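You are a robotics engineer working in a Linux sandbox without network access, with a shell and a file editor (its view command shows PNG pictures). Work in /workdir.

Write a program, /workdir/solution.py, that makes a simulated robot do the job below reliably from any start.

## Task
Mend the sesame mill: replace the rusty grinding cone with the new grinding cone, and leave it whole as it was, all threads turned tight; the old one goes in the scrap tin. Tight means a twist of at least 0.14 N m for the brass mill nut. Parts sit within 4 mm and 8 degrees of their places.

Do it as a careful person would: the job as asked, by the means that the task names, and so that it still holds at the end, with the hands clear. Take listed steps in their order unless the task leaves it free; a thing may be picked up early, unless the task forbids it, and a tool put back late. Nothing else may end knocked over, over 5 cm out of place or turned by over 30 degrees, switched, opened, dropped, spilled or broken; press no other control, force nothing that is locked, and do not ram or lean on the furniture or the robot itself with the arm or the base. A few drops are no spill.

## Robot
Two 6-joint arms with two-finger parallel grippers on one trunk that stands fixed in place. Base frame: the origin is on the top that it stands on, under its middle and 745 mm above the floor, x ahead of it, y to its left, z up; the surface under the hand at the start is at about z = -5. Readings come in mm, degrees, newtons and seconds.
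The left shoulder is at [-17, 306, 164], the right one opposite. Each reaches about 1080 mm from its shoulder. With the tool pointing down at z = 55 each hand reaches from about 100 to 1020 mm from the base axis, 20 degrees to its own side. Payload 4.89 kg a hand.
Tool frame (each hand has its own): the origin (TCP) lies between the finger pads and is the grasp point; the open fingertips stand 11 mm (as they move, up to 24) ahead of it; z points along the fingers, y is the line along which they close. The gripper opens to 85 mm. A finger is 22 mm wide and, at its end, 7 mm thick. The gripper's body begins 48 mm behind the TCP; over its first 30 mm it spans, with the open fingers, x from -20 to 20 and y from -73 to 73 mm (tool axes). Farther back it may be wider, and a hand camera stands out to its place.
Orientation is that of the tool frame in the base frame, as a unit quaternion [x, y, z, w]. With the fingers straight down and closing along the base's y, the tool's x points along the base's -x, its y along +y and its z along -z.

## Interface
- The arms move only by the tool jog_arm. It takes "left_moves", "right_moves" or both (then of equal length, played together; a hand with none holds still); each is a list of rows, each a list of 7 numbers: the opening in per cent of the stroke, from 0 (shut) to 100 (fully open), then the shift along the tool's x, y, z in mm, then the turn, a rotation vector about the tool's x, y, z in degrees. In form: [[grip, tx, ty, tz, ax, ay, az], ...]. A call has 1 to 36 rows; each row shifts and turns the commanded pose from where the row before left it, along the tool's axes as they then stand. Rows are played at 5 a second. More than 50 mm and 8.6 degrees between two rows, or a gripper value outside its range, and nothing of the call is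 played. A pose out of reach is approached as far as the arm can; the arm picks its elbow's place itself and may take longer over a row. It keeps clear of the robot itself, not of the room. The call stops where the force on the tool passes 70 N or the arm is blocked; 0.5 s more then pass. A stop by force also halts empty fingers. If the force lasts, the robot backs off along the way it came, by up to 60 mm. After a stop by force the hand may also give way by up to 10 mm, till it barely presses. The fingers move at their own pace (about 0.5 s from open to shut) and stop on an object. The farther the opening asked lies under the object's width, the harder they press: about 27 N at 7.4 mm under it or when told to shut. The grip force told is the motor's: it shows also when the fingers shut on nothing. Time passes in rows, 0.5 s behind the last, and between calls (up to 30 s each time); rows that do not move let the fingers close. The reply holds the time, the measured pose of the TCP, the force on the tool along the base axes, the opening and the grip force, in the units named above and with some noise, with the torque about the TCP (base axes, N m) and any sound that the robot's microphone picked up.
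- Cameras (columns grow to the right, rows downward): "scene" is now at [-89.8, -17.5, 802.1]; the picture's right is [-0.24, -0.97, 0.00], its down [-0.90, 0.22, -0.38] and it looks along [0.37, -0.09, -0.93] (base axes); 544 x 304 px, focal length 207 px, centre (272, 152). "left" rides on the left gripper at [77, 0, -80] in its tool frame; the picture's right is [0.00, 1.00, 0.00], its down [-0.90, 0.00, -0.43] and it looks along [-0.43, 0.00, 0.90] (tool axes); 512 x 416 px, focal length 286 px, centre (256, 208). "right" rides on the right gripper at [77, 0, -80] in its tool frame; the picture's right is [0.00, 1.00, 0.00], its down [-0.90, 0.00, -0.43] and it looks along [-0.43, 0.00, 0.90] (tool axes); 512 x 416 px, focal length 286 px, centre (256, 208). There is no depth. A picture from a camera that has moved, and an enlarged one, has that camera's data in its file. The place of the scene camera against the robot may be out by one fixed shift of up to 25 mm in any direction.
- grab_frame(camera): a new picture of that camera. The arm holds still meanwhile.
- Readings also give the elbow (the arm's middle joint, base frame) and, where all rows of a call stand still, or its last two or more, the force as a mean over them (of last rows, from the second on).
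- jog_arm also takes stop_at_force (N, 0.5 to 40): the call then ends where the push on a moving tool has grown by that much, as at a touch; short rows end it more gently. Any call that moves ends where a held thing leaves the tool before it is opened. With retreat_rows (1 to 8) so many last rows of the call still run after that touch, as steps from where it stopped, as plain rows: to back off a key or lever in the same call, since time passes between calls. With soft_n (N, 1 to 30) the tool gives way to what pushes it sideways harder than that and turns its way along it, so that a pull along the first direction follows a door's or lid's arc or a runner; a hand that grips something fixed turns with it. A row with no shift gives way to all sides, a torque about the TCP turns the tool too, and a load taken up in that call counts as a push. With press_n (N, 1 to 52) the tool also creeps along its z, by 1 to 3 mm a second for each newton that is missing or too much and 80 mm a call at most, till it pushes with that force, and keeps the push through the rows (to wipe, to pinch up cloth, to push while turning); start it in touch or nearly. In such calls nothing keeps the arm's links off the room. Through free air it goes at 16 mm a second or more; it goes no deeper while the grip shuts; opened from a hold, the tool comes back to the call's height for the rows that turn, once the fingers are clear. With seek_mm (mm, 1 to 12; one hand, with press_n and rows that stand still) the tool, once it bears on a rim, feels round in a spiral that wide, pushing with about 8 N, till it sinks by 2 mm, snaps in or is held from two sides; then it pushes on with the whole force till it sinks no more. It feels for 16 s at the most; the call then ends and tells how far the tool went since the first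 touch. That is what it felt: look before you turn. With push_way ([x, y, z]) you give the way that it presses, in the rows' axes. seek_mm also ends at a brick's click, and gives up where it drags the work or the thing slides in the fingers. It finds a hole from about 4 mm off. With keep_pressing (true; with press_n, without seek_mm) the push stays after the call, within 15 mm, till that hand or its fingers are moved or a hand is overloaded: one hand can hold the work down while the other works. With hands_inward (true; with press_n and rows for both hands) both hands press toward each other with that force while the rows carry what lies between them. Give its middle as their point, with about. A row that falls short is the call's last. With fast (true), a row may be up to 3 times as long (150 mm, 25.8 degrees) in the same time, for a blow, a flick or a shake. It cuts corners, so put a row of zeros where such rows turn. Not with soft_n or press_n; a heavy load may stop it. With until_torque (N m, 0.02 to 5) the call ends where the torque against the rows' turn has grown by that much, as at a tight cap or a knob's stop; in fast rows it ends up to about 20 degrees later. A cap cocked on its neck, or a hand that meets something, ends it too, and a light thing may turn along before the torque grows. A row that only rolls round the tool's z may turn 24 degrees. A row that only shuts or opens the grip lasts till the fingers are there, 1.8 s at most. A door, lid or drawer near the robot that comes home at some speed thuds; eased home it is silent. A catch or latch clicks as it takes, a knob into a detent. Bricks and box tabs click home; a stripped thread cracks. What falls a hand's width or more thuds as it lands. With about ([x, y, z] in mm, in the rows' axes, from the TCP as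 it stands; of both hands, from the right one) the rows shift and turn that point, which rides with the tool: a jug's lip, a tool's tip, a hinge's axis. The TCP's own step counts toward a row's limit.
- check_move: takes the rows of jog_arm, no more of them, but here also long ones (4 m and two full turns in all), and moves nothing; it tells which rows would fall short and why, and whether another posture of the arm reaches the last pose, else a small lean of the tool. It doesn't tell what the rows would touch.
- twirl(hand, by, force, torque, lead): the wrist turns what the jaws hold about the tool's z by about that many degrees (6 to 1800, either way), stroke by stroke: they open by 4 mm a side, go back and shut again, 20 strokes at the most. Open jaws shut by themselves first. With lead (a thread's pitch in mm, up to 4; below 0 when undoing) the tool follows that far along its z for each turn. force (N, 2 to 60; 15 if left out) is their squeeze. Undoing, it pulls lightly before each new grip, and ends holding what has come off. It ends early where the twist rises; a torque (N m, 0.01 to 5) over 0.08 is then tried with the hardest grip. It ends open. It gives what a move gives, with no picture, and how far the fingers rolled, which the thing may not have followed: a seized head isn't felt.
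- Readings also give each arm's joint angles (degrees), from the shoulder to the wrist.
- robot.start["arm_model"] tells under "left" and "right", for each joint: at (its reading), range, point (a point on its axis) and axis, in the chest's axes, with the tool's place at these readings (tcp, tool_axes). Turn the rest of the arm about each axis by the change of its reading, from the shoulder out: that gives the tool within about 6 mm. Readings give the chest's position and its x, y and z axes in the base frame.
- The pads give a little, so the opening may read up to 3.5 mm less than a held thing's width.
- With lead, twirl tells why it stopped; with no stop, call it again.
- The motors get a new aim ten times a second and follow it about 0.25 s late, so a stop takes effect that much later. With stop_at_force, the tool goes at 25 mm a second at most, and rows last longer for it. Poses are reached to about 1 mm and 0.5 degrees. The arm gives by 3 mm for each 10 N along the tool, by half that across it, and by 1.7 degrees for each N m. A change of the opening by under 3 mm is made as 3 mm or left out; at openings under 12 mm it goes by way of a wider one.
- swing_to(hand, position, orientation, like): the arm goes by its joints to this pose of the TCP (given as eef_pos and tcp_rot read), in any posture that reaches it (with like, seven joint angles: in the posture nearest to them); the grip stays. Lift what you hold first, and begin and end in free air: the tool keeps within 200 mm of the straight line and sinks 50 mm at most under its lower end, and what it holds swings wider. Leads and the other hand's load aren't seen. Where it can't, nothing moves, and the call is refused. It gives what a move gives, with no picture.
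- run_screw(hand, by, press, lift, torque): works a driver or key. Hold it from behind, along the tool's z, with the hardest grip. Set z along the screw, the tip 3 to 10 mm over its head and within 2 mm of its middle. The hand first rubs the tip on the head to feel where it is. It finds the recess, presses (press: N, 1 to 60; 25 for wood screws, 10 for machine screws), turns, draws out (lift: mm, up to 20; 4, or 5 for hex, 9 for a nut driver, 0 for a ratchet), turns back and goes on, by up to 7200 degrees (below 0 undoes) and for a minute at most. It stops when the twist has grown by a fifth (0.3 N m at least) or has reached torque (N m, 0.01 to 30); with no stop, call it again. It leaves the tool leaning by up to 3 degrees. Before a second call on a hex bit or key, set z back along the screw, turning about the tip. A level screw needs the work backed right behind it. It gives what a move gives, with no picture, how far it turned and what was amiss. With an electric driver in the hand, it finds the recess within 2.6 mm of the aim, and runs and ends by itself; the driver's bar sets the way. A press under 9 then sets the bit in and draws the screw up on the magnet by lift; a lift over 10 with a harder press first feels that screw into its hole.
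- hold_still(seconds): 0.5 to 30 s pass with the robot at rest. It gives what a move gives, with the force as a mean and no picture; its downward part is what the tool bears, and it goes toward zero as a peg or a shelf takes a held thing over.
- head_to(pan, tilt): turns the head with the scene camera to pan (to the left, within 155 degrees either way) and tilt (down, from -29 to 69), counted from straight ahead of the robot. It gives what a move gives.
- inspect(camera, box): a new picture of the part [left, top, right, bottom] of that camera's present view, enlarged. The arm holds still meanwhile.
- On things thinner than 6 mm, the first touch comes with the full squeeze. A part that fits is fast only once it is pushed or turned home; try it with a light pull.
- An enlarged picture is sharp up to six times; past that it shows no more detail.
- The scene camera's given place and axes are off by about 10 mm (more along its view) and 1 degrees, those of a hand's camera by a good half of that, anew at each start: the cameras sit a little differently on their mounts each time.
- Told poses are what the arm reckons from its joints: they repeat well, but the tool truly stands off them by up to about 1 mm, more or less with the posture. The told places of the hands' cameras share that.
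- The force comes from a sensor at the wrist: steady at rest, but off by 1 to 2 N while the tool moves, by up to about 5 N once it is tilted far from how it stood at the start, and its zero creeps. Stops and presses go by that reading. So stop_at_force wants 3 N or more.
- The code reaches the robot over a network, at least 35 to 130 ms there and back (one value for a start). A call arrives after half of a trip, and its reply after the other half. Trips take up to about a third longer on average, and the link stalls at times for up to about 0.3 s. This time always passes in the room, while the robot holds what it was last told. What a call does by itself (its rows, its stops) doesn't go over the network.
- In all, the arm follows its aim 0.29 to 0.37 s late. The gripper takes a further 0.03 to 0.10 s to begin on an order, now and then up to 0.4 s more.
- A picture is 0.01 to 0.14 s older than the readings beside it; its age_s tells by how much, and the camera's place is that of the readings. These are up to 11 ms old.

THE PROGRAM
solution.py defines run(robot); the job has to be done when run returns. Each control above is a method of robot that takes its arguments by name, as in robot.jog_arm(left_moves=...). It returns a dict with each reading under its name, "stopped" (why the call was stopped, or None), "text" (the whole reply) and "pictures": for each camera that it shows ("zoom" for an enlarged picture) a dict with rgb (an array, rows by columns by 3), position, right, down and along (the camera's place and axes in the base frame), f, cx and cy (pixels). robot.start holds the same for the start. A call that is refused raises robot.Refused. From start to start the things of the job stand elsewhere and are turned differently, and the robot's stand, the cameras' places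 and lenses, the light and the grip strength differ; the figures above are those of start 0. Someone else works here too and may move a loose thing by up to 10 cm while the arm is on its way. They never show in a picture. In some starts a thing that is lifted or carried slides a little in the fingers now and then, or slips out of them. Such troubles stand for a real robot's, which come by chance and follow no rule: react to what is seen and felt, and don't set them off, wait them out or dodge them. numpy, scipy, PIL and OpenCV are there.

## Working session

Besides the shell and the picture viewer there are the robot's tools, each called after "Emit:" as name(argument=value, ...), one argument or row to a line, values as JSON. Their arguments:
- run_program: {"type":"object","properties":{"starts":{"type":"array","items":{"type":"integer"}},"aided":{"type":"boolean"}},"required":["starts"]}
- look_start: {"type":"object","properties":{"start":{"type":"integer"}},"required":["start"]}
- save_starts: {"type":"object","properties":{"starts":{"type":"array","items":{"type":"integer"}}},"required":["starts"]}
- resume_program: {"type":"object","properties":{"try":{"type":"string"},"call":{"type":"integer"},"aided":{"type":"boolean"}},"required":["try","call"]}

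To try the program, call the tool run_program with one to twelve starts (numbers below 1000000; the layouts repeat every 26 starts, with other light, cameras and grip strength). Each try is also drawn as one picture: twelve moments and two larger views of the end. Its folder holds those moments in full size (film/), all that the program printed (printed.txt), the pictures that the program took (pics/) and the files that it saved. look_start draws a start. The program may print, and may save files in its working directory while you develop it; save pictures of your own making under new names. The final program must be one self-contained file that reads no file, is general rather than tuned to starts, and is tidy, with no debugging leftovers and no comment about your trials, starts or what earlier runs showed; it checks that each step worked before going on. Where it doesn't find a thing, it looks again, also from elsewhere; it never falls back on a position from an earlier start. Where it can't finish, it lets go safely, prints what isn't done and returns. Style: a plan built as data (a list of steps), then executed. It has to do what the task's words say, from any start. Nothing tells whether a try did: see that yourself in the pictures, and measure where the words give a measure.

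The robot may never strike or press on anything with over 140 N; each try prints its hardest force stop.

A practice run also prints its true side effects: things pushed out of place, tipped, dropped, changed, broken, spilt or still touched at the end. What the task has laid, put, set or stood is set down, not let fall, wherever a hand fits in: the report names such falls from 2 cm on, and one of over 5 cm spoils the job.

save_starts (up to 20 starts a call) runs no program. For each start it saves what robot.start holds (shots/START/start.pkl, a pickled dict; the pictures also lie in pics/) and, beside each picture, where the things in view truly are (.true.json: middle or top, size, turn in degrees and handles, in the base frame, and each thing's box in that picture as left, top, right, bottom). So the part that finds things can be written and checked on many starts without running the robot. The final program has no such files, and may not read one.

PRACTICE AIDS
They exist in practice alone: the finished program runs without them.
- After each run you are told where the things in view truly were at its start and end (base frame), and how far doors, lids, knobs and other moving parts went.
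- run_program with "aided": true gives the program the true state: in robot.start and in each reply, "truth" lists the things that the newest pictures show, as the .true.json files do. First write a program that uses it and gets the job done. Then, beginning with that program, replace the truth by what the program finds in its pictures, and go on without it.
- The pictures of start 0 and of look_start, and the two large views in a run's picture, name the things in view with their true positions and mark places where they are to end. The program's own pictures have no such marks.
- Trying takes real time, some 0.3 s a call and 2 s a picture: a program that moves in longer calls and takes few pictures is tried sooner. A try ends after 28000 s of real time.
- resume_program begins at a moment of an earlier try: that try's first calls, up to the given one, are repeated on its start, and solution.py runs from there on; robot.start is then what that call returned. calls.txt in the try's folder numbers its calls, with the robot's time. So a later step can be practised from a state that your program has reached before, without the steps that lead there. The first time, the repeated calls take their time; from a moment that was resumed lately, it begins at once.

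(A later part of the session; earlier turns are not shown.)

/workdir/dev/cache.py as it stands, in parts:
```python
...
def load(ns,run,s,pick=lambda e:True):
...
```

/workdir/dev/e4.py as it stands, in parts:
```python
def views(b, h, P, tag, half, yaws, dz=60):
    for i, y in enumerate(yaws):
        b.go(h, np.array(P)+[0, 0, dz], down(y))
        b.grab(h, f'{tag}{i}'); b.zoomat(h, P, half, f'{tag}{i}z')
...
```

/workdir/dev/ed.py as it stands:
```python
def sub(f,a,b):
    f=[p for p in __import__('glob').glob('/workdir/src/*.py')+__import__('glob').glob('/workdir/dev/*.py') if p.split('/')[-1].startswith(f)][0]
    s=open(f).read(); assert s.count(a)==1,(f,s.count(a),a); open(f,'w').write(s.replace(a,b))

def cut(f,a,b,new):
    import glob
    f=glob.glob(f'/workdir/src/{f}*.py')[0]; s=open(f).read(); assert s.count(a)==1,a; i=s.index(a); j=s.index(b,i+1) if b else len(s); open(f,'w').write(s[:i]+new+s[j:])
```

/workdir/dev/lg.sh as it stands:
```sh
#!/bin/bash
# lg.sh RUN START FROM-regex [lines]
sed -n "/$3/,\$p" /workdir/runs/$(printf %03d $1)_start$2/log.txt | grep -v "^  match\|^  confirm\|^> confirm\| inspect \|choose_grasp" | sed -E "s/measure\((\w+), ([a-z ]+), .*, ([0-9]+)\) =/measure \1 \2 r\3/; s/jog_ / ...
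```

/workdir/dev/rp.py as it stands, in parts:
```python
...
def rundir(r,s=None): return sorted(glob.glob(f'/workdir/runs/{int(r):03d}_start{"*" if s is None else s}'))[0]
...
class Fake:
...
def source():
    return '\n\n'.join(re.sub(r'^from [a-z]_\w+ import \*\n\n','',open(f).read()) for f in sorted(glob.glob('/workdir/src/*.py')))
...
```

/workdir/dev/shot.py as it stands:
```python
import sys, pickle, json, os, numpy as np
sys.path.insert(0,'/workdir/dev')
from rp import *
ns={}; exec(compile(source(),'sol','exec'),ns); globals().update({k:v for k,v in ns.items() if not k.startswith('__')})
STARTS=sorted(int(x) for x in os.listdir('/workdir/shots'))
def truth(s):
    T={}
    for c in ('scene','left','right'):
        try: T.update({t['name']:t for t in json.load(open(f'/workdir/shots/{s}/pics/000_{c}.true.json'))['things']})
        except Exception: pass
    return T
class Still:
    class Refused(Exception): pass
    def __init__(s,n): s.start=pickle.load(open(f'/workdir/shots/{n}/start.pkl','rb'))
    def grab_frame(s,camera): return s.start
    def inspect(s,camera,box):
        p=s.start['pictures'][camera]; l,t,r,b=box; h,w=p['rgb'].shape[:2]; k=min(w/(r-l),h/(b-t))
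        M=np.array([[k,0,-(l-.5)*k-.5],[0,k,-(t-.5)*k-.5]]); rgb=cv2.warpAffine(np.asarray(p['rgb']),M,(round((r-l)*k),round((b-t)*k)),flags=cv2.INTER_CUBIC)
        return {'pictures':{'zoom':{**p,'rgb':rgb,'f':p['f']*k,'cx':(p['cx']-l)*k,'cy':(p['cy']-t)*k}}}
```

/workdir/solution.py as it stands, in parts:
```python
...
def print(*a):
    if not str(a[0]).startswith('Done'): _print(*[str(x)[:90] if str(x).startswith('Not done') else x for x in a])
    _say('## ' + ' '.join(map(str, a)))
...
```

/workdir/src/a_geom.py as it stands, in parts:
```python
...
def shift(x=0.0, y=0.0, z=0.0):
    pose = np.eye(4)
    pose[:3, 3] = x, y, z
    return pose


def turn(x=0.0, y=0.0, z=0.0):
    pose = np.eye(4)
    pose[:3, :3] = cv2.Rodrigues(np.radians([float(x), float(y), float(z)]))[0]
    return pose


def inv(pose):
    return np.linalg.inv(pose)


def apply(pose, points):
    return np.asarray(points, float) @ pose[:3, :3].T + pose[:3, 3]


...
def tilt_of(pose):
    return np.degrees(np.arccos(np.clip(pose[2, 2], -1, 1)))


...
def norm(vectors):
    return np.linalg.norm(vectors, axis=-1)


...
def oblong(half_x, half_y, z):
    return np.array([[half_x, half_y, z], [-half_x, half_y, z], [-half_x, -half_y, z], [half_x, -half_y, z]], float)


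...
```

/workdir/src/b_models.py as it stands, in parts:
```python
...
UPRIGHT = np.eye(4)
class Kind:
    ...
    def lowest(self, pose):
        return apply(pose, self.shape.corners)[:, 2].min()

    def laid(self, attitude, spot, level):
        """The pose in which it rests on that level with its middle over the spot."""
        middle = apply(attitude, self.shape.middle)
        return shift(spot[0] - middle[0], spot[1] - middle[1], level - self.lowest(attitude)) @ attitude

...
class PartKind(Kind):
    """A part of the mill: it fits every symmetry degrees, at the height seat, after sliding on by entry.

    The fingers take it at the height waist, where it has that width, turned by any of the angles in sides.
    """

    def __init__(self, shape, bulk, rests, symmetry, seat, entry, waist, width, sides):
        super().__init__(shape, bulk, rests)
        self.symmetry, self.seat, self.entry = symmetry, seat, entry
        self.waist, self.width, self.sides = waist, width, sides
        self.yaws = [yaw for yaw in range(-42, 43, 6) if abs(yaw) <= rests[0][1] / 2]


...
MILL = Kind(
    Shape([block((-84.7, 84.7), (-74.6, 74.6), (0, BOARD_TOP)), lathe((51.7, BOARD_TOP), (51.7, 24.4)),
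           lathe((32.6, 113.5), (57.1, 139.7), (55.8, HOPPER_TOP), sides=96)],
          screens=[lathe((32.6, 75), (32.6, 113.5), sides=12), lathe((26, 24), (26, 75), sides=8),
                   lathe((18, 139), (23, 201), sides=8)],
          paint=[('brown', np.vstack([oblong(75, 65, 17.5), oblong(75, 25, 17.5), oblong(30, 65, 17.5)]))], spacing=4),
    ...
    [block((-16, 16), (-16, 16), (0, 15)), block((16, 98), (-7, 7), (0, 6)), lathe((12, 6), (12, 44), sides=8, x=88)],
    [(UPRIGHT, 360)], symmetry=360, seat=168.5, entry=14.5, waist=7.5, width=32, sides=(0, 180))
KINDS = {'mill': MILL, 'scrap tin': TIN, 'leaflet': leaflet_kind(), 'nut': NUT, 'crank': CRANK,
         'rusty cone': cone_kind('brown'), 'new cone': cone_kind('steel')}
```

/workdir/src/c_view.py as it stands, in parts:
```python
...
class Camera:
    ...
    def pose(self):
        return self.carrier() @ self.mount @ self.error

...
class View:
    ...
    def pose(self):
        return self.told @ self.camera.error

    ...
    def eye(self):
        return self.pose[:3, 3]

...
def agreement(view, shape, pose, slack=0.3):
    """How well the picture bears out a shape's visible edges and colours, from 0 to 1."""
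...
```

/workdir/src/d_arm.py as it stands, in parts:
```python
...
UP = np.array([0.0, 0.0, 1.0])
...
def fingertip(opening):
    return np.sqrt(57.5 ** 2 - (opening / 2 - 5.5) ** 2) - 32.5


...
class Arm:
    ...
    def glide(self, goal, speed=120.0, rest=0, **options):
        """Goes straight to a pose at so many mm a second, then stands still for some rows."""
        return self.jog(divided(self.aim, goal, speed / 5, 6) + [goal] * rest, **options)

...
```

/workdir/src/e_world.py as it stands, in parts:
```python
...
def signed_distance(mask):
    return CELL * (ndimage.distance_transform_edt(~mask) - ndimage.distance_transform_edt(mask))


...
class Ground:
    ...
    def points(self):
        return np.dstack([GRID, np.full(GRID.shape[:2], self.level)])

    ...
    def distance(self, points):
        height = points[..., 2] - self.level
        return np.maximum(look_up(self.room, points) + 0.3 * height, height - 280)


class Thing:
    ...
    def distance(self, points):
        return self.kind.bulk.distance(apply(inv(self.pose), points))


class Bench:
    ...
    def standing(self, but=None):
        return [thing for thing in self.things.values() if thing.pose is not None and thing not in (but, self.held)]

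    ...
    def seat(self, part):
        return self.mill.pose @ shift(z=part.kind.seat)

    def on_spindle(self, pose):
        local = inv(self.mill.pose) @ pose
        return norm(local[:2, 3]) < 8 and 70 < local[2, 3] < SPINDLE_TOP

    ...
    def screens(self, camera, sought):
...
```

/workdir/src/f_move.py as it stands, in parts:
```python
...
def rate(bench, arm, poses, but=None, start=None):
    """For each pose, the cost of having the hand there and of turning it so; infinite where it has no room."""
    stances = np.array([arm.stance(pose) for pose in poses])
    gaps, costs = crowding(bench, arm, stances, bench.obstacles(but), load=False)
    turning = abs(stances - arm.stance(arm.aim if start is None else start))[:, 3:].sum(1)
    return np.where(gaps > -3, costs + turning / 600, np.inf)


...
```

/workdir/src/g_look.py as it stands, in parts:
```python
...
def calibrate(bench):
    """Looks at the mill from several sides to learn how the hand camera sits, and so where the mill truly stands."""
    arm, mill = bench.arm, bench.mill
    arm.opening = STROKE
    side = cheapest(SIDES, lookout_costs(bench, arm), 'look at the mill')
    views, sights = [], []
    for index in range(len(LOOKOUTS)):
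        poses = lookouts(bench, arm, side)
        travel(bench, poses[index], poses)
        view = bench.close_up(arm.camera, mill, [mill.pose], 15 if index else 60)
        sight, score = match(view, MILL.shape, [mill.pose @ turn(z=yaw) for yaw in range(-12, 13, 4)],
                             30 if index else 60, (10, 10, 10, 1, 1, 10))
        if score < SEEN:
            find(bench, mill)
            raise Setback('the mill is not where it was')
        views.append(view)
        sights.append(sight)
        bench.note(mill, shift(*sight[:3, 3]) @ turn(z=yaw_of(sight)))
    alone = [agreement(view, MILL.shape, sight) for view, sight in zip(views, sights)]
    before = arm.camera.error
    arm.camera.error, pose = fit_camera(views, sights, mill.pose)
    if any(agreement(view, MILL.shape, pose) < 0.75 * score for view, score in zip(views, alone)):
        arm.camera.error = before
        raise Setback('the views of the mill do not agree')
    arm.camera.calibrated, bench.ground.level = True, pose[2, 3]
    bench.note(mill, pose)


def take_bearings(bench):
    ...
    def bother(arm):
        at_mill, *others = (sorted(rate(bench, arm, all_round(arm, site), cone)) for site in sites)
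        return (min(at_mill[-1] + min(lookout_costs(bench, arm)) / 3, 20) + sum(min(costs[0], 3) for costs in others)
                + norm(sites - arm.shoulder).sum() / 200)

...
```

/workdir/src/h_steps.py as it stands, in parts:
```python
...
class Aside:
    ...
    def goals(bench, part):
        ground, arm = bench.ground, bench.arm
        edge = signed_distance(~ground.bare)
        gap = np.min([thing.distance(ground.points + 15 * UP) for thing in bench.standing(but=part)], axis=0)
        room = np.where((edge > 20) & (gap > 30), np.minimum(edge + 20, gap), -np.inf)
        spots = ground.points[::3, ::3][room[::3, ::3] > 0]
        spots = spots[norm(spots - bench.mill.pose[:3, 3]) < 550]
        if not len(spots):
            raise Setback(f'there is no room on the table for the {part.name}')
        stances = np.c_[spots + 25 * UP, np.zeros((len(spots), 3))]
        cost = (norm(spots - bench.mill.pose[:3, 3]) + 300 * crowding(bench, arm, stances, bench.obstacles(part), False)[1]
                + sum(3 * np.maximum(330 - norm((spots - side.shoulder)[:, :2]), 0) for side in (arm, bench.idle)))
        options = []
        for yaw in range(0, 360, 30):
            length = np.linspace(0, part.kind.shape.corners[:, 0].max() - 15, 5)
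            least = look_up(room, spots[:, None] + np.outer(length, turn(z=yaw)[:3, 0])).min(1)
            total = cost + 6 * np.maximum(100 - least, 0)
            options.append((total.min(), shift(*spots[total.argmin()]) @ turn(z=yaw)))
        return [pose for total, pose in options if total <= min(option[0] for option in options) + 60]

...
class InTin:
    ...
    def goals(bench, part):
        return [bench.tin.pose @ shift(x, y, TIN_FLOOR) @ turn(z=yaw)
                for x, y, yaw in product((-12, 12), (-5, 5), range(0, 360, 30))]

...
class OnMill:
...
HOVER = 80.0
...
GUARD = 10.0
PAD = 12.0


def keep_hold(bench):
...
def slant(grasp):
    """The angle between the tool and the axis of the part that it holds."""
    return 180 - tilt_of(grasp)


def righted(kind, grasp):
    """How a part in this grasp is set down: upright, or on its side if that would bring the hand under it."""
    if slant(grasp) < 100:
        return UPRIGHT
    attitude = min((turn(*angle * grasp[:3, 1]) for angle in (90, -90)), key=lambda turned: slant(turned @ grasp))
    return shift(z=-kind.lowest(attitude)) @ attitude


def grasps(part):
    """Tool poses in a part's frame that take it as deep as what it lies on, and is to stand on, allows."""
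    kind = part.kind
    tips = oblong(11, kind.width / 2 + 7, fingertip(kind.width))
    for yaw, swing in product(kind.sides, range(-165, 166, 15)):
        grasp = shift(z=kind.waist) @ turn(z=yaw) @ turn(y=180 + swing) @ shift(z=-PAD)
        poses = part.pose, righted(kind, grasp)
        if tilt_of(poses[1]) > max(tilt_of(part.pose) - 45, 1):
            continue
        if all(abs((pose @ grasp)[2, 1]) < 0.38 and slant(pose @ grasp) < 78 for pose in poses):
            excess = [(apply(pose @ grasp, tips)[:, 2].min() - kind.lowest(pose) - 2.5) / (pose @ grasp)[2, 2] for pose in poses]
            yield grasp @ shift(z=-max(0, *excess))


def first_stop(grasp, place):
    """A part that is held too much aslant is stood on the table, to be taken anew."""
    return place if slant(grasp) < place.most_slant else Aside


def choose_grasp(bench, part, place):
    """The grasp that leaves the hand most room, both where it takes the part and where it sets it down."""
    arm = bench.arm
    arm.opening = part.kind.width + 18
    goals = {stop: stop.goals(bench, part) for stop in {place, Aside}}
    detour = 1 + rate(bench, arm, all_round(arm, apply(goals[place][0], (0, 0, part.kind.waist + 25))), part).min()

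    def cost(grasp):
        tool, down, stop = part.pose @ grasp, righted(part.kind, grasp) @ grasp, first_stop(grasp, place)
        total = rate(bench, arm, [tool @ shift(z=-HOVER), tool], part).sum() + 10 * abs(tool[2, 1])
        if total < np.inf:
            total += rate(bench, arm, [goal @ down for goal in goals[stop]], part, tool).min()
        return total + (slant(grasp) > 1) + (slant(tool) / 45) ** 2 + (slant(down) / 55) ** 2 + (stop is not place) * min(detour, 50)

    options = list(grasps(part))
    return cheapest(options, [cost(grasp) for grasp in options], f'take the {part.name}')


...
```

```bash
cd /workdir && dev/lg.sh 22 0 "> put" 12; grep -n "measure(\|spot(" runs/022_start0/log.txt | cut -c1-150 | head -30; echo; dev/lg.sh 22 17 "Done: find the" 70 150 | grep -v TRUE; grep -n "match" runs/022_start17/log.txt | sed -n 8,30p | sed 's/.*=//' | tr '\n' ' '
```

```text
> put(nut,on the table)
 measure_hold() = True hold [-0.4   0.35 30.48] rv [0.17 0.17]
> travel((165.27 -84.53 69.45 y6.0 t179.8)
## Setback: the right arm has no clear way.
> recover()
> put(nut,on the table)
 measure_hold() = True hold [-0.41  0.36 30.55] rv [0.22 0.05]
> travel((165.25 -84.59 69.53 y5.7 t179.8)
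## Setback: the right arm has no clear way.
> recover()
> put(nut,on the table)
 measure_hold() = True hold [-0.37  0.35 30.51] rv [0.17 0.06]
10:  measure(scene, mill, [(234.34 -245.29 -5.00 y0.0 t0.0) ..24], 35) = [(240.69 -243.21 -6.09 y88.2 t0.0), 0.71]
11:  spot(scene, mill) = (240.69 -243.21 -6.09 y88.2 t0.0)
14:  measure(scene, crank, [(240.69 -243.21 162.41 y88.2 t4.5) ..60], 6) = [(238.53 -243.39 168.29 y87.9 t4.4), 0.56]
18:  measure(scene, scrap tin, [(292.19 42.87 -5.00 y0.0 t0.0) ..24], 35) = [(295.46 43.57 -5.00 y52.9 t0.0), 0.78]
19:  spot(scene, scrap tin) = (295.46 43.57 -5.00 y52.9 t0.0)
24:  measure(scene, leaflet, [(-133.48 -265.37 -6.77 y0.0 t0.0) ..48], 70.40) = [(-159.36 -309.15 -5.00 y97.8 t0.0), 0.71]
25:  spot(scene, leaflet) = (-159.36 -309.15 -5.00 y97.8 t0.0)
34:  measure(scene, new cone, [(-3.39 50.52 -5.00 y0.0 t0.0) ..204], 35) = [None, 0.22]
39:  measure(scene, new cone, [(41.19 40.03 -5.00 y0.0 t0.0) ..204], 35) = [None, 0.19]
44:  measure(scene, new cone, [(43.34 -136.87 -5.00 y0.0 t0.0) ..204], 35) = [(17.68 -166.48 -5.00 y21.3 t0.0), 0.62]
45:  spot(scene, new cone) = (17.68 -166.48 -5.00 y21.3 t0.0)
49:  measure(scene, mill, [(240.69 -243.21 -5.00 y88.2 t0.0)], 45) = [(240.63 -243.18 -4.84 y88.1 t0.0), 0.73]
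84:  measure(right, crank, [(238.65 -257.55 162.47 y88.2 t4.5) ..60], 6) = [(238.32 -257.78 162.52 y88.4 t4.9), 0.48]
95:  measure(scene, new cone, [(15.84 -180.39 -6.03 y0.0 t0.0) ..204], 35) = [(15.64 -180.97 -6.03 y21.2 t0.0), 0.64]
96:  spot(scene, new cone) = (15.64 -180.97 -6.03 y21.2 t0.0)
105:  measure(scene, new cone, [(15.84 -180.39 -6.03 y0.0 t0.0) ..204], 35) = [(15.64 -180.95 -6.03 y21.4 t0.0), 0.64]
106:  spot(scene, new cone) = (15.64 -180.95 -6.03 y21.4 t0.0)
114:  measure(right, new cone, [(12.76 -185.08 -6.03 y0.0 t0.0) ..204], 35) = [(15.49 -181.70 -6.03 y21.5 t0.0), 0.63]
115:  spot(right, new cone) = (15.49 -181.70 -6.03 y21.5 t0.0)
126:  measure(right, mill, [(238.65 -257.55 -6.03 y88.2 t0.0), (238.65 -257.55 -6.03 y83.2 t0.0), (238.65 -257.55 -6.03 y93.2 t0.0)], 12) = [(238.24 -
130:  measure(right, nut, [(238.24 -258.02 177.97 y88.1 t0.0)], 4) = [(238.32 -258.02 177.25 y88.5 t0.0), 0.82]

## Done: find the mill and the scrap tin.
 measure scene mill r45 [(241.72 58.45 -4.87 y-56.8 t0.0),0.75]
> travel((241.73 58.49 327.00 y-126.0 t180.0)
 #18 t27.1 l24 g100  [66.2,203.1,709.7] F[0.9,0.4,0.1] M[-0.05,0.12,-0.01] w85.1 f0.0 r-51.0  
 #19 t29.6 r9 g100  [241.2,58.6,327.4] F[0.6,-0.5,-0.1] M[0.08,0.08,0.01] w85.1 f0.0 r0.1  
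> travel((200.70 85.59 274.67 y-144.6 t158.0)
 #21 t33.1 r10 g100  [200.8,85.8,274.5] F[0.8,-1.7,-1.3] M[0.2,0.04,0.06] w85.1 f0.0 r36.4  
> travel((299.31 90.70 275.44 y-98.7 t157.2)
 #23 t38.3 r18 g100  [299.3,90.1,275.1] F[-1.0,-0.7,0.0] M[0.09,-0.17,0.03] w85.1 f0.0 r-31.4  
> travel((248.63 64.12 256.84 y8.8 t180.0)
 #25 t43.6 r19 g100  [248.9,64.1,256.8] F[0.3,-0.4,-0.9] M[0.07,0.04,0.0] w85.1 f0.0 r-134.9  
> travel((236.32 62.69 259.92 y-80.2 t180.0)
 #27 t48.9 r19 g100  [236.5,62.1,260.1] F[0.6,-0.1,-0.1] M[0.03,0.1,0.01] w85.1 f0.1 r-45.1  
> travel((247.30 65.35 259.94 y-171.0 t180.0)
 #29 t54.1 r19 g100  [247.4,65.2,259.9] F[0.4,-0.1,-0.2] M[0.02,0.06,0.01] w85.1 f0.2 r45.0  
> travel((249.51 54.31 259.98 y98.0 t180.0)
 #31 t58.3 r13 g100  [249.2,54.5,259.8] F[0.4,-0.5,-0.5] M[0.09,0.06,0.01] w85.1 f0.0 r134.9  
## Setback: the views of the mill do not agree.
> recover()
 #33 t61.6 r7 g100  [249.1,54.2,339.5] F[0.0,-0.1,-1.5] M[0.05,0.01,-0.02] w85.1 f0.0 r134.8  
 measure scene mill r45 [(243.58 59.09 -7.85 y-56.8 t0.0),0.73]
> travel((238.89 52.25 324.89 y-126.1 t180.0)
 #35 t67.1 r19 g100  [239.2,52.5,325.7] F[1.5,-0.2,-0.4] M[0.05,0.22,0.01] w85.1 f0.0 r0.2  
> travel((200.79 85.62 274.37 y-144.7 t158.0)
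 #37 t70.6 r10 g100  [199.9,85.7,275.5] F[0.9,-1.1,-0.9] M[0.12,0.08,0.01] w85.1 f0.0 r36.8  
> travel((299.43 90.68 275.48 y-98.7 t157.2)
 #39 t75.7 r18 g100  [299.6,90.7,274.7] F[-0.5,-0.3,-0.5] M[0.01,-0.06,0.02] w85.1 f0.0 r-31.3  
> travel((249.15 64.08 256.92 y8.7 t180.0)
 #41 t81.0 r19 g100  [248.9,63.9,256.5] F[0.4,0.7,-0.3] M[-0.08,0.08,0.01] w85.1 f0.1 r-135.2  
> travel((236.99 62.78 257.92 y-80.2 t180.0)
 #43 t85.0 r13 g100  [236.7,62.9,258.7] F[0.9,-0.3,-1.1] M[0.07,0.14,-0.01] w85.1 f0.1 r-44.9  
> travel((247.05 65.12 259.97 y-171.0 t180.0)
 #45 t90.3 r19 g100  [247.5,65.0,260.4] F[0.5,0.2,-0.1] M[-0.01,0.09,0.0] w85.1 f0.2 r44.6  
> travel((249.60 54.18 259.81 y98.0 t180.0)
 #47 t94.4 r13 g100  [250.5,54.5,259.8] F[0.1,0.3,-0.4] M[-0.04,0.05,0.0] w85.1 f0.1 r134.9  
 calibrate() = None err [ 4.83 -3.75 -2.57] [ 0.29 -0.06  0.45] mill (243.16 58.39 -6.95 y-56.4 t0.0)
 measure right crank r6 [(243.78 57.74 160.84 y-65.8 t3.6),0.61]
## Done: measure the mill.
> travel((95.88 -75.80 300.00 y121.3 t180.0)
 #50 t98.7 r7 g100  [95.9,-75.9,300.7] F[0.7,-0.1,-0.6] M[0.05,0.13,-0.01] w85.1 f0.0 r120.0  
 measure right new cone r25 [(62.43 -109.43 20.80 y-67.8 t99.3),0.66]
> take(new cone,on the table)
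> reach_for(new cone,on the table)
## Setback: the hand has no room to take the new cone.
> recover()
 #52 t103.2 r2 g100  [96.1,-75.7,300.6] F[0.5,-0.2,-0.5] M[0.05,0.1,0.01] w85.1 f0.0 r120.0  
> travel((98.30 -75.56 300.00 y120.9 t180.0)
 #53 t104.3 r2 g100  [98.3,-76.1,300.6] F[0.2,-0.3,-0.5] M[0.06,0.05,0.01] w85.1 f0.0 r119.7  
 measure right new cone r25 [(62.17 -109.15 20.78 y-68.4 t99.4),0.67]
> take(new cone,on the table)
> reach_for(new cone,on the table)
## Setback: the hand has no room to take the new cone.
> recover()
 #55 t109.2 r2 g100  [98.3,-76.1,300.6] F[0.0,0.1,-0.4] M[0.0,0.03,0.01] w85.1 f0.1 r119.7  
> travel((98.09 -75.34 300.00 y121.0 t180.0)
 #56 t110.3 r2 g100  [98.1,-75.1,299.3] F[0.0,0.3,-0.4] M[-0.04,0.02,0.0] w85.1 f0.1 r119.7  
 measure right new cone r25 [(62.51 -109.54 20.53 y-68.2 t99.4),0.67]
> take(new cone,on the table)
> reach_for(new cone,on the table)
## Setback: the hand has no room to take the new cone.
> recover()
 #58 t114.9 r2 g100  [98.1,-75.1,299.4] F[0.2,0.2,-0.4] M[-0.02,0.04,0.0] w85.1 f0.1 r119.7  
> travel((98.40 -75.70 300.00 y120.9 t180.0)
 #59 t116.0 r2 g100  [98.2,-76.2,300.6] F[0.3,0.3,-0.3] M[-0.04,0.07,0.0] w85.1 f0.1 r119.7  
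 measure right new cone r25 [(62.46 -109.35 20.72 y-68.5 t99.5),0.66]
> take(new cone,on the table)
> reach_for(new cone,on the table)
## Setback: the hand has no room to take the new cone.
> recover()
 [(62.45 -109.94 19.61 y-25.1 t82.7), 0.28]  [(60.25 -108.74 23.50 y-68.7 t99.5), 0.54]  [(150.64 88.56 -5.00 y10.4 t0.0), 0.07]  [(132.16 113.86 11.13 y-101.8 t72.5), 0.06]  [(196.36 93.95 18.40 y-138.7 t93.4), 0.11]  [(241.72 58.45 -4.87 y-56.8 t0.0), 0.75]  [(250.99 60.54 -6.41 y-56.0 t0.1), 0.74]  [(251.46 57.85 -4.88 y-56.0 t0.5), 0.70]  [(248.63 64.12 -10.16 y-56.0 t0.5), 0.73]  [(236.32 62.69 -7.08 y-56.1 t0.3), 0.72]  [(247.30 65.35 -7.06 y-56.0 t0.2), 0.77]  [(249.51 54.31 -7.02 y-56.1 t0.2), 0.79]  [(238.89 52.25 -7.11 y-56.0 t0.2), 0.75]  [(243.58 59.09 -7.85 y-56.8 t0.0), 0.73]  [(251.08 60.55 -6.70 y-55.9 t0.0), 0.74]  [(251.57 57.83 -4.84 y-56.0 t0.5), 0.70]  [(249.15 64.08 -10.08 y-56.0 t0.5), 0.75]  [(236.99 62.78 -9.08 y-55.8 t0.3), 0.71]  [(247.05 65.12 -7.03 y-56.0 t0.1), 0.78]  [(249.60 54.18 -7.19 y-56.0 t0.2), 0.79]  [(238.84 51.99 -7.09 y-56.0 t0.2), 0.75]  [(243.78 57.74 160.84 y-65.8 t3.6), 0.61]  [(79.25 -94.31 -6.95 y24.7 t0.0), 0.21] 
```

View /workdir/runs/022_start0/film.png

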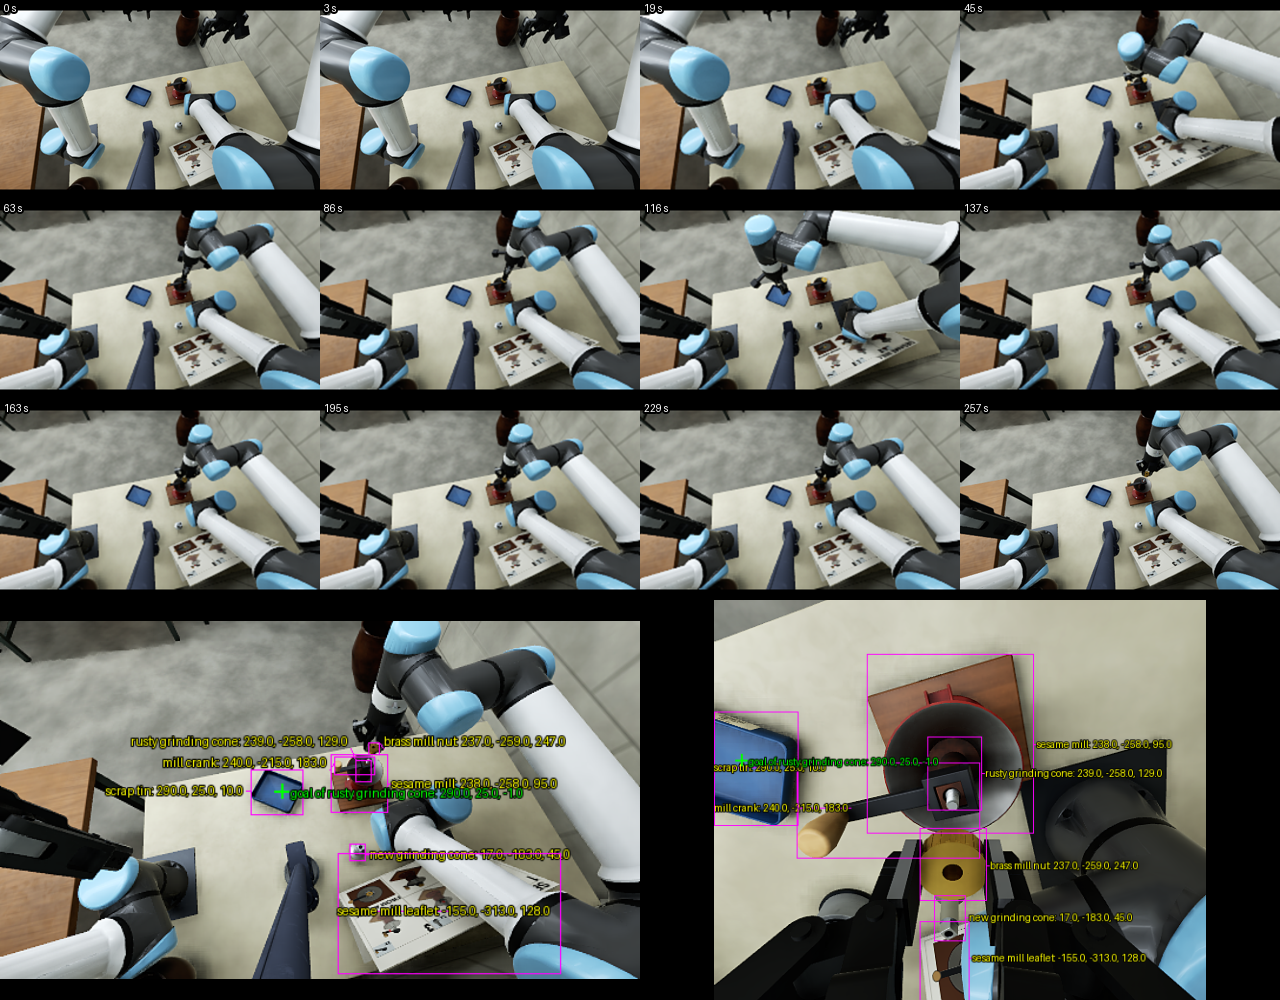

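```bash
cd /workdir && cat > /tmp/t3.py <<'E'
import sys,time; sys.path.insert(0,'/workdir/dev')
from rp import *
np.set_printoptions(suppress=True,precision=2,linewidth=200)
d=rundir(sys.argv[1],sys.argv[2]); src=open(d+'/solution.py').read().split('# ---- development only')[0]
ns={'print':lambda *a:None}; exec(src,ns); rob=Fake(pickle.load(open(d+'/rec.pkl','rb')),int(sys.argv[3]))
fc=ns['fit_camera']; fe=ns['fit_edges']
def fit_camera(views,sights,lp):
    cam=views[0].camera; A=lambda p:np.array([ns['agreement'](v,ns['MILL'].shape,q) for v,q in zip(views,p)])
    print('alone',A(sights)); old=cam.error
    for R in ((),(3,3,2,1.5,1,.7,.5,.5),(1,.7,.5,.5),(2,1.5,1,1,1,.7,.5,.5),(3,3,3,2,2,2,1.5,1.5,1,1,.7,.5,.5)):
        ns['fit_edges']=lambda l,s,r:fe(l,s,R)
        e,p=fc(views,sights,lp); cam.error=e; print(R,e[:3,3],ns['rotvec'](e),p[:3,3],A([p]*7),np.array([ns['agreement'](v,ns['NUT'].shape,p@ns['shift'](z=184)) for v in views])); cam.error=old
    ns['fit_edges']=fe
    return fc(views,sights,lp)
ns['fit_camera']=fit_camera
try: ns['run'](rob)
except End: pass
E
python /tmp/t3.py 22 17 49
```

```text
alone [0.74 0.7  0.73 0.72 0.77 0.79 0.75]
() [ 4.6  -3.7  -2.87] [ 0.27 -0.    0.45] [243.19  58.65  -6.5 ] [0.7  0.63 0.63 0.71 0.75 0.71 0.69] [0.74 0.6  0.76 0.69 0.6  0.58 0.82]
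(3, 3, 2, 1.5, 1, 0.7, 0.5, 0.5) [ 4.14 -3.7  -3.15] [0.21 0.13 0.14] [243.11  58.5   -6.41] [0.66 0.67 0.53 0.71 0.69 0.74 0.72] [0.74 0.82 0.72 0.75 0.69 0.8  0.85]
(1, 0.7, 0.5, 0.5) [ 4.18 -3.69 -3.14] [0.21 0.12 0.17] [243.11  58.51  -6.41] [0.66 0.67 0.54 0.71 0.69 0.74 0.72] [0.76 0.81 0.72 0.75 0.69 0.8  0.85]
(2, 1.5, 1, 1, 1, 0.7, 0.5, 0.5) [ 4.17 -3.71 -3.14] [0.21 0.13 0.16] [243.11  58.51  -6.42] [0.66 0.67 0.53 0.71 0.7  0.74 0.72] [0.74 0.81 0.72 0.75 0.69 0.8  0.85]
(3, 3, 3, 2, 2, 2, 1.5, 1.5, 1, 1, 0.7, 0.5, 0.5) [ 4.2  -3.71 -3.13] [0.21 0.11 0.19] [243.11  58.51  -6.43] [0.66 0.67 0.53 0.72 0.69 0.74 0.72] [0.75 0.81 0.72 0.75 0.69 0.8  0.85]
alone [0.74 0.7  0.75 0.71 0.78 0.79 0.75]
() [ 4.49 -3.94 -2.88] [0.23 0.03 0.39] [243.34  58.54  -7.  ] [0.69 0.64 0.64 0.7  0.71 0.69 0.68] [0.76 0.72 0.77 0.72 0.59 0.55 0.73]
(3, 3, 2, 1.5, 1, 0.7, 0.5, 0.5) [ 4.83 -3.75 -2.57] [ 0.29 -0.06  0.45] [243.16  58.39  -6.95] [0.7  0.62 0.65 0.73 0.76 0.71 0.68] [0.79 0.82 0.71 0.76 0.67 0.72 0.86]
(1, 0.7, 0.5, 0.5) [ 4.81 -3.73 -2.58] [ 0.3  -0.05  0.43] [243.16  58.38  -6.94] [0.7  0.62 0.65 0.73 0.76 0.71 0.67] [0.79 0.83 0.71 0.76 0.67 0.72 0.86]
(2, 1.5, 1, 1, 1, 0.7, 0.5, 0.5) [ 4.88 -3.79 -2.55] [ 0.28 -0.07  0.49] [243.15  58.4   -6.96] [0.7  0.62 0.65 0.74 0.77 0.71 0.69] [0.78 0.81 0.71 0.75 0.65 0.71 0.85]
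(3, 3, 3, 2, 2, 2, 1.5, 1.5, 1, 1, 0.7, 0.5, 0.5) [ 4.88 -3.81 -2.55] [ 0.28 -0.07  0.5 ] [243.15  58.4   -6.96] [0.7  0.62 0.65 0.74 0.76 0.71 0.69] [0.79 0.8  0.71 0.75 0.65 0.7  0.85]
```

```bash
cd /workdir && cat > /tmp/e4.py <<'E'
import sys; sys.path.insert(0,'/workdir/dev')
from ed import *
sub('g_',"""    alone = [agreement(view, MILL.shape, sight) for view, sight in zip(views, sights)]""","""    alone = sum(agreement(view, MILL.shape, sight) for view, sight in zip(views, sights))""")
sub('g_',"""    if any(agreement(view, MILL.shape, pose) < 0.75 * score for view, score in zip(views, alone)):""","""    if sum(agreement(view, MILL.shape, pose) for view in views) < 0.7 * alone:""")
sub('g_',"+ norm(sites - arm.shoulder).sum() / 200)","+ abs(norm(sites - arm.shoulder) - 450).sum() / 200)")
sub('b_',"""    The fingers take it at the height waist, where it has that width, turned by any of the angles in sides.
""","""    The fingers take it at the height waist, where it has that width, turned by any of the angles in sides.
    It stands in the first of its rests and lies in the second.
""")
sub('b_',"[(UPRIGHT, 360)], symmetry=360","[(UPRIGHT, 360), (turn(x=90), 360)], symmetry=360")
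cut('h_',"def righted(kind, grasp):","def first_stop(",'''def righted(kind, grasp):
    """How a part in this grasp is set down: upright, or lying along x if that would bring the hand too low."""
    if slant(grasp) < MOST_LEAN:
        return UPRIGHT
    square = turn(z=np.degrees(np.arctan2(*grasp[:2, 1])))
    attitude = min((turn(y=tilt_of(kind.rests[1][0])) @ turn(z=yaw) @ square for yaw in (0, 180)),
                   key=lambda lying: slant(lying @ grasp))
    return shift(z=-kind.lowest(attitude)) @ attitude


def grasps(part):
    """Tool poses in a part's frame that take it as deep as what it lies on, and is to rest on, allows."""
    kind = part.kind
    tips = oblong(11, kind.width / 2 + 7, fingertip(kind.width))
    for yaw, swing in product(kind.sides, range(-165, 166, 15)):
        grasp = shift(z=kind.waist) @ turn(z=yaw) @ turn(y=180 + swing) @ shift(z=-PAD)
        poses = part.pose, righted(kind, grasp)
        if all(abs((pose @ grasp)[2, 1]) < 0.38 and slant(pose @ grasp) < MOST_LEAN for pose in poses):
            excess = [(apply(pose @ grasp, tips)[:, 2].min() - kind.lowest(pose) - 2.5) / (pose @ grasp)[2, 2] for pose in poses]
            yield grasp @ shift(z=-max(0, *excess))


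''')
sub('h_',"PAD = 12.0\n","PAD = 12.0\nMOST_LEAN = 82.0\n")
cut('h_',"    def cost(grasp):","    options = list(grasps(part))",'''    def cost(grasp):
        tool, rest, stop = part.pose @ grasp, righted(part.kind, grasp), first_stop(grasp, place)
        total = rate(bench, arm, [tool @ shift(z=-HOVER), tool], part).sum() + 10 * abs(tool[2, 1])
        if total < np.inf:
            total += rate(bench, arm, [goal @ rest @ grasp for goal in goals[stop]], part, tool).min()
        leaning = (slant(grasp) > 1) + (slant(tool) / 45) ** 2 + (slant(rest @ grasp) / 55) ** 2
        return total + leaning + tilt_of(rest) / 20 + (stop is not place) * min(detour, 50)

''')
sub('h_',"""        for yaw in range(0, 360, 30):
            length = np.linspace(0, part.kind.shape.corners[:, 0].max() - 15, 5)
""","""        length = np.linspace(0, part.kind.shape.corners[:, 0 if tilt_of(part.pose) < 10 else 2].max() - 15, 5)
        for yaw in range(0, 360, 30):
""")
E
python /tmp/e4.py; cat > dev/kin.py <<'E'
"""kinematic dry run with perfect perception: kin.py [drop] starts..."""
import sys,time; sys.path.insert(0,'/workdir/dev')
from shot import *
from multiprocessing import Pool
cv2.setNumThreads(1)
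NAMES={'mill':('sesame mill',0),'scrap tin':('scrap tin',0),'leaflet':('sesame mill leaflet',0),'new cone':('new grinding cone',0)}
LEAF={0:(-155,-313,98),3:(-197,-178,98),16:(-188,-230,98)}
def true_poses(s):
    T=truth(s); P={}; m=T['sesame mill']; z=m['centre'][2]-99.5
    for n,(k,_) in NAMES.items():
        if k not in T: continue
        t=T[k]; c=t.get('centre',t.get('top')); a=turn(z=t['yaw'])
        if n=='new cone' and t.get('tilt',0)>10: a=turn(z=t['yaw']-70)@turn(y=t['tilt'])@turn(z=22.5)
        P[n]=KINDS[n].laid(a,c,z)
    if 'leaflet' not in P and s%26 in LEAF: x,y,a=LEAF[s%26]; P['leaflet']=shift(x,y,z)@turn(z=a)
    for n in ('nut','crank','rusty cone'): P[n]=P['mill']@shift(z=KINDS[n].seat)
    return P
class Kin(Still):
    def __init__(s,n):
        super().__init__(n); s.P=true_poses(n); s.pose={}; s.t=0; s.held=None
        for h in ('left','right'):
            p=shift(*s.start[h+'_eef_pos']); p[:3,:3]=Rotation.from_quat(s.start[h+'_tcp_rot']).as_matrix(); s.pose[h]=p
    def head_to(s,**k): return {}
    def jog_arm(s,**k):
        h='left' if 'left_moves' in k else 'right'
        for r in k[h+'_moves']: s.pose[h]=s.pose[h]@shift(*r[1:4])@turn(*r[4:]); s.t+=.2
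        p=s.pose[h]; w=r[0]*.85; s.t+=.7
        if s.held and s.held[2]==h:
            s.P[s.held[0]]=p@s.held[1]
            if w>KINDS[s.held[0]].width: s.held=None
        elif not s.held:
            n=min((n for n in ('nut','crank','rusty cone','new cone') if n in s.P),key=lambda n:norm(apply(s.P[n],(0,0,KINDS[n].waist))-apply(p,(0,0,15))))
            if w<KINDS[n].width and norm(apply(s.P[n],(0,0,KINDS[n].waist))-apply(p,(0,0,15)))<12: s.held=n,inv(p)@s.P[n],h
        g=bool(s.held) and s.held[2]==h
        return {'stopped':None,h+'_eef_pos':p[:3,3],h+'_tcp_rot':Rotation.from_matrix(p[:3,:3]).as_quat(),h+'_grip_width':KINDS[s.held[0]].width if g else w,h+'_moment':[0,0,.3*g]}
def dry(job,verbose=False):
    s,seed=job; out=[]; N={'print':lambda *a:out.append(a[0][:60]) if not a[0].startswith(('Done','The nut')) else None}; exec(compile(source(),'sol','exec'),N); rob=Kin(s); t0=time.process_time(); rng=np.random.default_rng(seed)
    def sees(b,cam,t):
        if t.name not in rob.P: return False
        v=N['View'].__new__(N['View']); v.camera=cam; v.told=cam.carrier()@cam.mount; v.f=cam.f; v.centre=cam.centre; v.rgb=np.zeros((*cam.size[::-1],1)); v.screens=b.screens(cam,t)
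        return N['exposure'](v,t.kind.shape,rob.P[t.name])>.6 or (t in (b.leaflet,b.mill,b.tin) and cam is b.head)
    N['spot']=lambda b,c,t: rob.P[t.name] if sees(b,c,t) else None
    N['measure']=lambda b,c,t,*a: (N['spot'](b,c,t),.7)
    N['match']=lambda *a: (rob.P['mill'],.7); N['fit_camera']=lambda *a:(np.eye(4),rob.P['mill']); N['agreement']=lambda *a:.7
    N['Bench'].close_up=lambda *a:None; N['Ground'].update=lambda *a:None; pic=N['Bench'].picture; N['Bench'].picture=lambda b,c,*a: pic(b,c,*a) if c is b.head else None
    def mh(b): N['keep_hold'](b); return True
    N['measure_hold']=mh; N['comes_off']=lambda *a:True
    def lower(b,tool,e): b.arm.glide(tool); return True
    N['lower']=lower; lg=N['let_go']; info=[]; B=[]
    def let_go(b):
        info.append('%s%s%.0f/%.0f'%(b.arm.name[0].upper(),b.held.name[:2],N['slant'](b.hold),N['slant'](b.arm.pose))); p=b.held; lg(b)
        if p is b.nut and b.on_spindle(p.pose): rob.P['nut']=b.seat(p)
    N['let_go']=let_go; jog=N['Arm'].jog; least=[99,'']
    cal=N['calibrate']
    def calibrate(b,*a):
        if seed and not B:
            g=b.ground; gap=np.min([t.distance(g.points+15*UP) for t in b.standing(b.new_cone)],0); ok=(signed_distance(~g.bare)>25)&(gap>50)&(norm(g.points-(rob.P['new cone']+rob.P['mill'])[:3,3]/2)<220)
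            c=rng.choice(g.points[ok]); lie=rng.random()<.7
            rob.P['new cone']=KINDS['new cone'].laid(turn(z=rng.uniform(0,360))@KINDS['new cone'].rests[int(lie)][0],c,rob.P['mill'][2,3]); info.append('cone%s%s'%(c[:2].astype(int),'L'*lie))
        B.append(b); return cal(b,*a)
    N['calibrate']=calibrate
    if verbose: return N,rob,B,out
    try: N['run'](rob)
    except Exception as e: import traceback; out.append(traceback.format_exc()[-500:])
    return '%s %.0fs cpu%.0f %s %s'%(job,rob.t,time.process_time()-t0,' '.join(i for k,i in enumerate(info) if not i.endswith(tuple(c+'0/0' for c in 'ure')) or k==0),sorted(set(out)) or '')
if __name__=='__main__':
    A=[a for a in sys.argv[1:] if a!='drop']; jobs=[tuple(map(int,(a+':0').split(':')[:2])) for a in A] or [(s,s+1 if 'drop' in sys.argv else 0) for s in STARTS]
    for r in Pool(2).imap(dry,jobs): print(r,flush=True)
E
export OMP_NUM_THREADS=1; time python dev/kin.py
```

```text
(0, 0) 5s cpu2  ['Not done: measure the mill; have the new cone standing ready', 'Setback: the right arm has no clear way.']
(1, 0) 168s cpu10 Rnu0/0 
(2, 0) 176s cpu9 Rnu0/0 
(3, 0) 222s cpu11 Rnu0/0 Rru15/15 Rne30/30 
(4, 0) 166s cpu10 Rnu0/0 
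(5, 0) 173s cpu9 Rnu0/0 
(6, 0) 170s cpu9 Rnu0/0 Rru15/15 
(7, 0) 177s cpu8 Rnu0/0 
(8, 0) 175s cpu9 Rnu0/0 
(9, 0) 171s cpu9 Rnu0/0 
(10, 0) 175s cpu9 Rnu0/0 
(11, 0) 0s cpu2  ['Not done: measure the mill; have the new cone standing ready', 'Setback: the left arm cannot get out of the way.']
(12, 0) 185s cpu12 Rnu0/0 
(13, 0) 107s cpu11 Rnu0/0 Rru15/15 ['Not done: fit the new cone; fit the crank; set the nut on th', 'Setback: the right arm has no clear way.']
(14, 0) 178s cpu9 Rnu0/0 
(15, 0) 172s cpu10 Rnu0/0 Rru15/15 
(16, 0) 0s cpu1  ['Not done: measure the mill; have the new cone standing ready', 'Setback: the right arm has no clear way.']
(17, 0) 40s cpu2  ['Not done: have the new cone standing ready; unscrew the nut ', 'Setback: the hand has no room to take the new cone.']
(18, 0) 174s cpu10 Rnu0/0 Rru15/15 
(19, 0) 177s cpu9 Rnu0/0 
(20, 0) 171s cpu9 Rnu0/0 
(21, 0) 173s cpu9 Rnu0/0 Rru15/15 
(22, 0) 194s cpu10 Rnu0/0 Rne15/15 
(23, 0) 170s cpu9 Rnu0/0 Rru15/15 
(24, 0) 170s cpu10 Rnu0/0 Rru15/15 
(25, 0) 178s cpu9 Rnu0/0 Rru15/15 
(26, 0) 0s cpu1  ['Not done: measure the mill; have the new cone standing ready', 'Setback: the hand has no room to look at the mill.']
(29, 0) 224s cpu11 Rnu0/0 Rru15/15 Rne30/30 
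(33, 0) 175s cpu9 Rnu0/0 
(38, 0) 187s cpu11 Rnu0/0 
(39, 0) 103s cpu8 Rnu0/0 Rru15/15 ['Not done: fit the new cone; fit the crank; set the nut on th', 'Setback: the right arm has no clear way.']
(40, 0) 0s cpu2  ['Not done: measure the mill; have the new cone standing ready', 'Setback: the left arm cannot get out of the way.']
(41, 0) 174s cpu9 Rnu0/0 Rru15/15 
(42, 0) 0s cpu1  ['Not done: measure the mill; have the new cone standing ready', 'Setback: the right arm has no clear way.']
(43, 0) 40s cpu2  ['Not done: have the new cone standing ready; unscrew the nut ', 'Setback: the hand has no room to take the new cone.']
(46, 0) 173s cpu8 Rnu0/0 
(48, 0) 192s cpu10 Rnu0/0 Rne15/15 
(52, 0) 5s cpu1  ['Not done: measure the mill; have the new cone standing ready', 'Setback: the right arm has no clear way.']
(64, 0) 190s cpu9 Rnu0/0 
(69, 0) 41s cpu2  ['Not done: have the new cone standing ready; unscrew the nut ', 'Setback: the hand has no room to take the new cone.']
(95, 0) 175s cpu8 Rnu0/0 
(121, 0) 244s cpu11 Rne90/10 Rne105/5 Rne105/5 Rne105/5 Rne105/6 Rne105/6 Rne105/6 Rne105/6 Rne105/6 Rne105/6 Rne105/6 Rne105/6 Rne105/6 Rne105/5 Rne105/5 Rne105/5 ['Not done: have the new cone standing ready; unscrew the nut ', 'Setback: the new cone is not seen on the table.']
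(147, 0) 262s cpu11 Rne135/35 Rne105/5 Rne105/5 Rne105/5 Rne105/5 Rne105/5 Rne105/5 Rne105/5 Rne105/5 Rne105/5 Rne105/5 Rne105/5 Rne105/5 Rne105/5 Rne105/5 Rne105/5 ['Not done: have the new cone standing ready; unscrew the nut ', 'Setback: the new cone is not seen on the table.']
(173, 0) 199s cpu10 Rnu0/0 Rne60/60 
real	2m58.077s
user	5m46.617s
sys	0m2.317s
```

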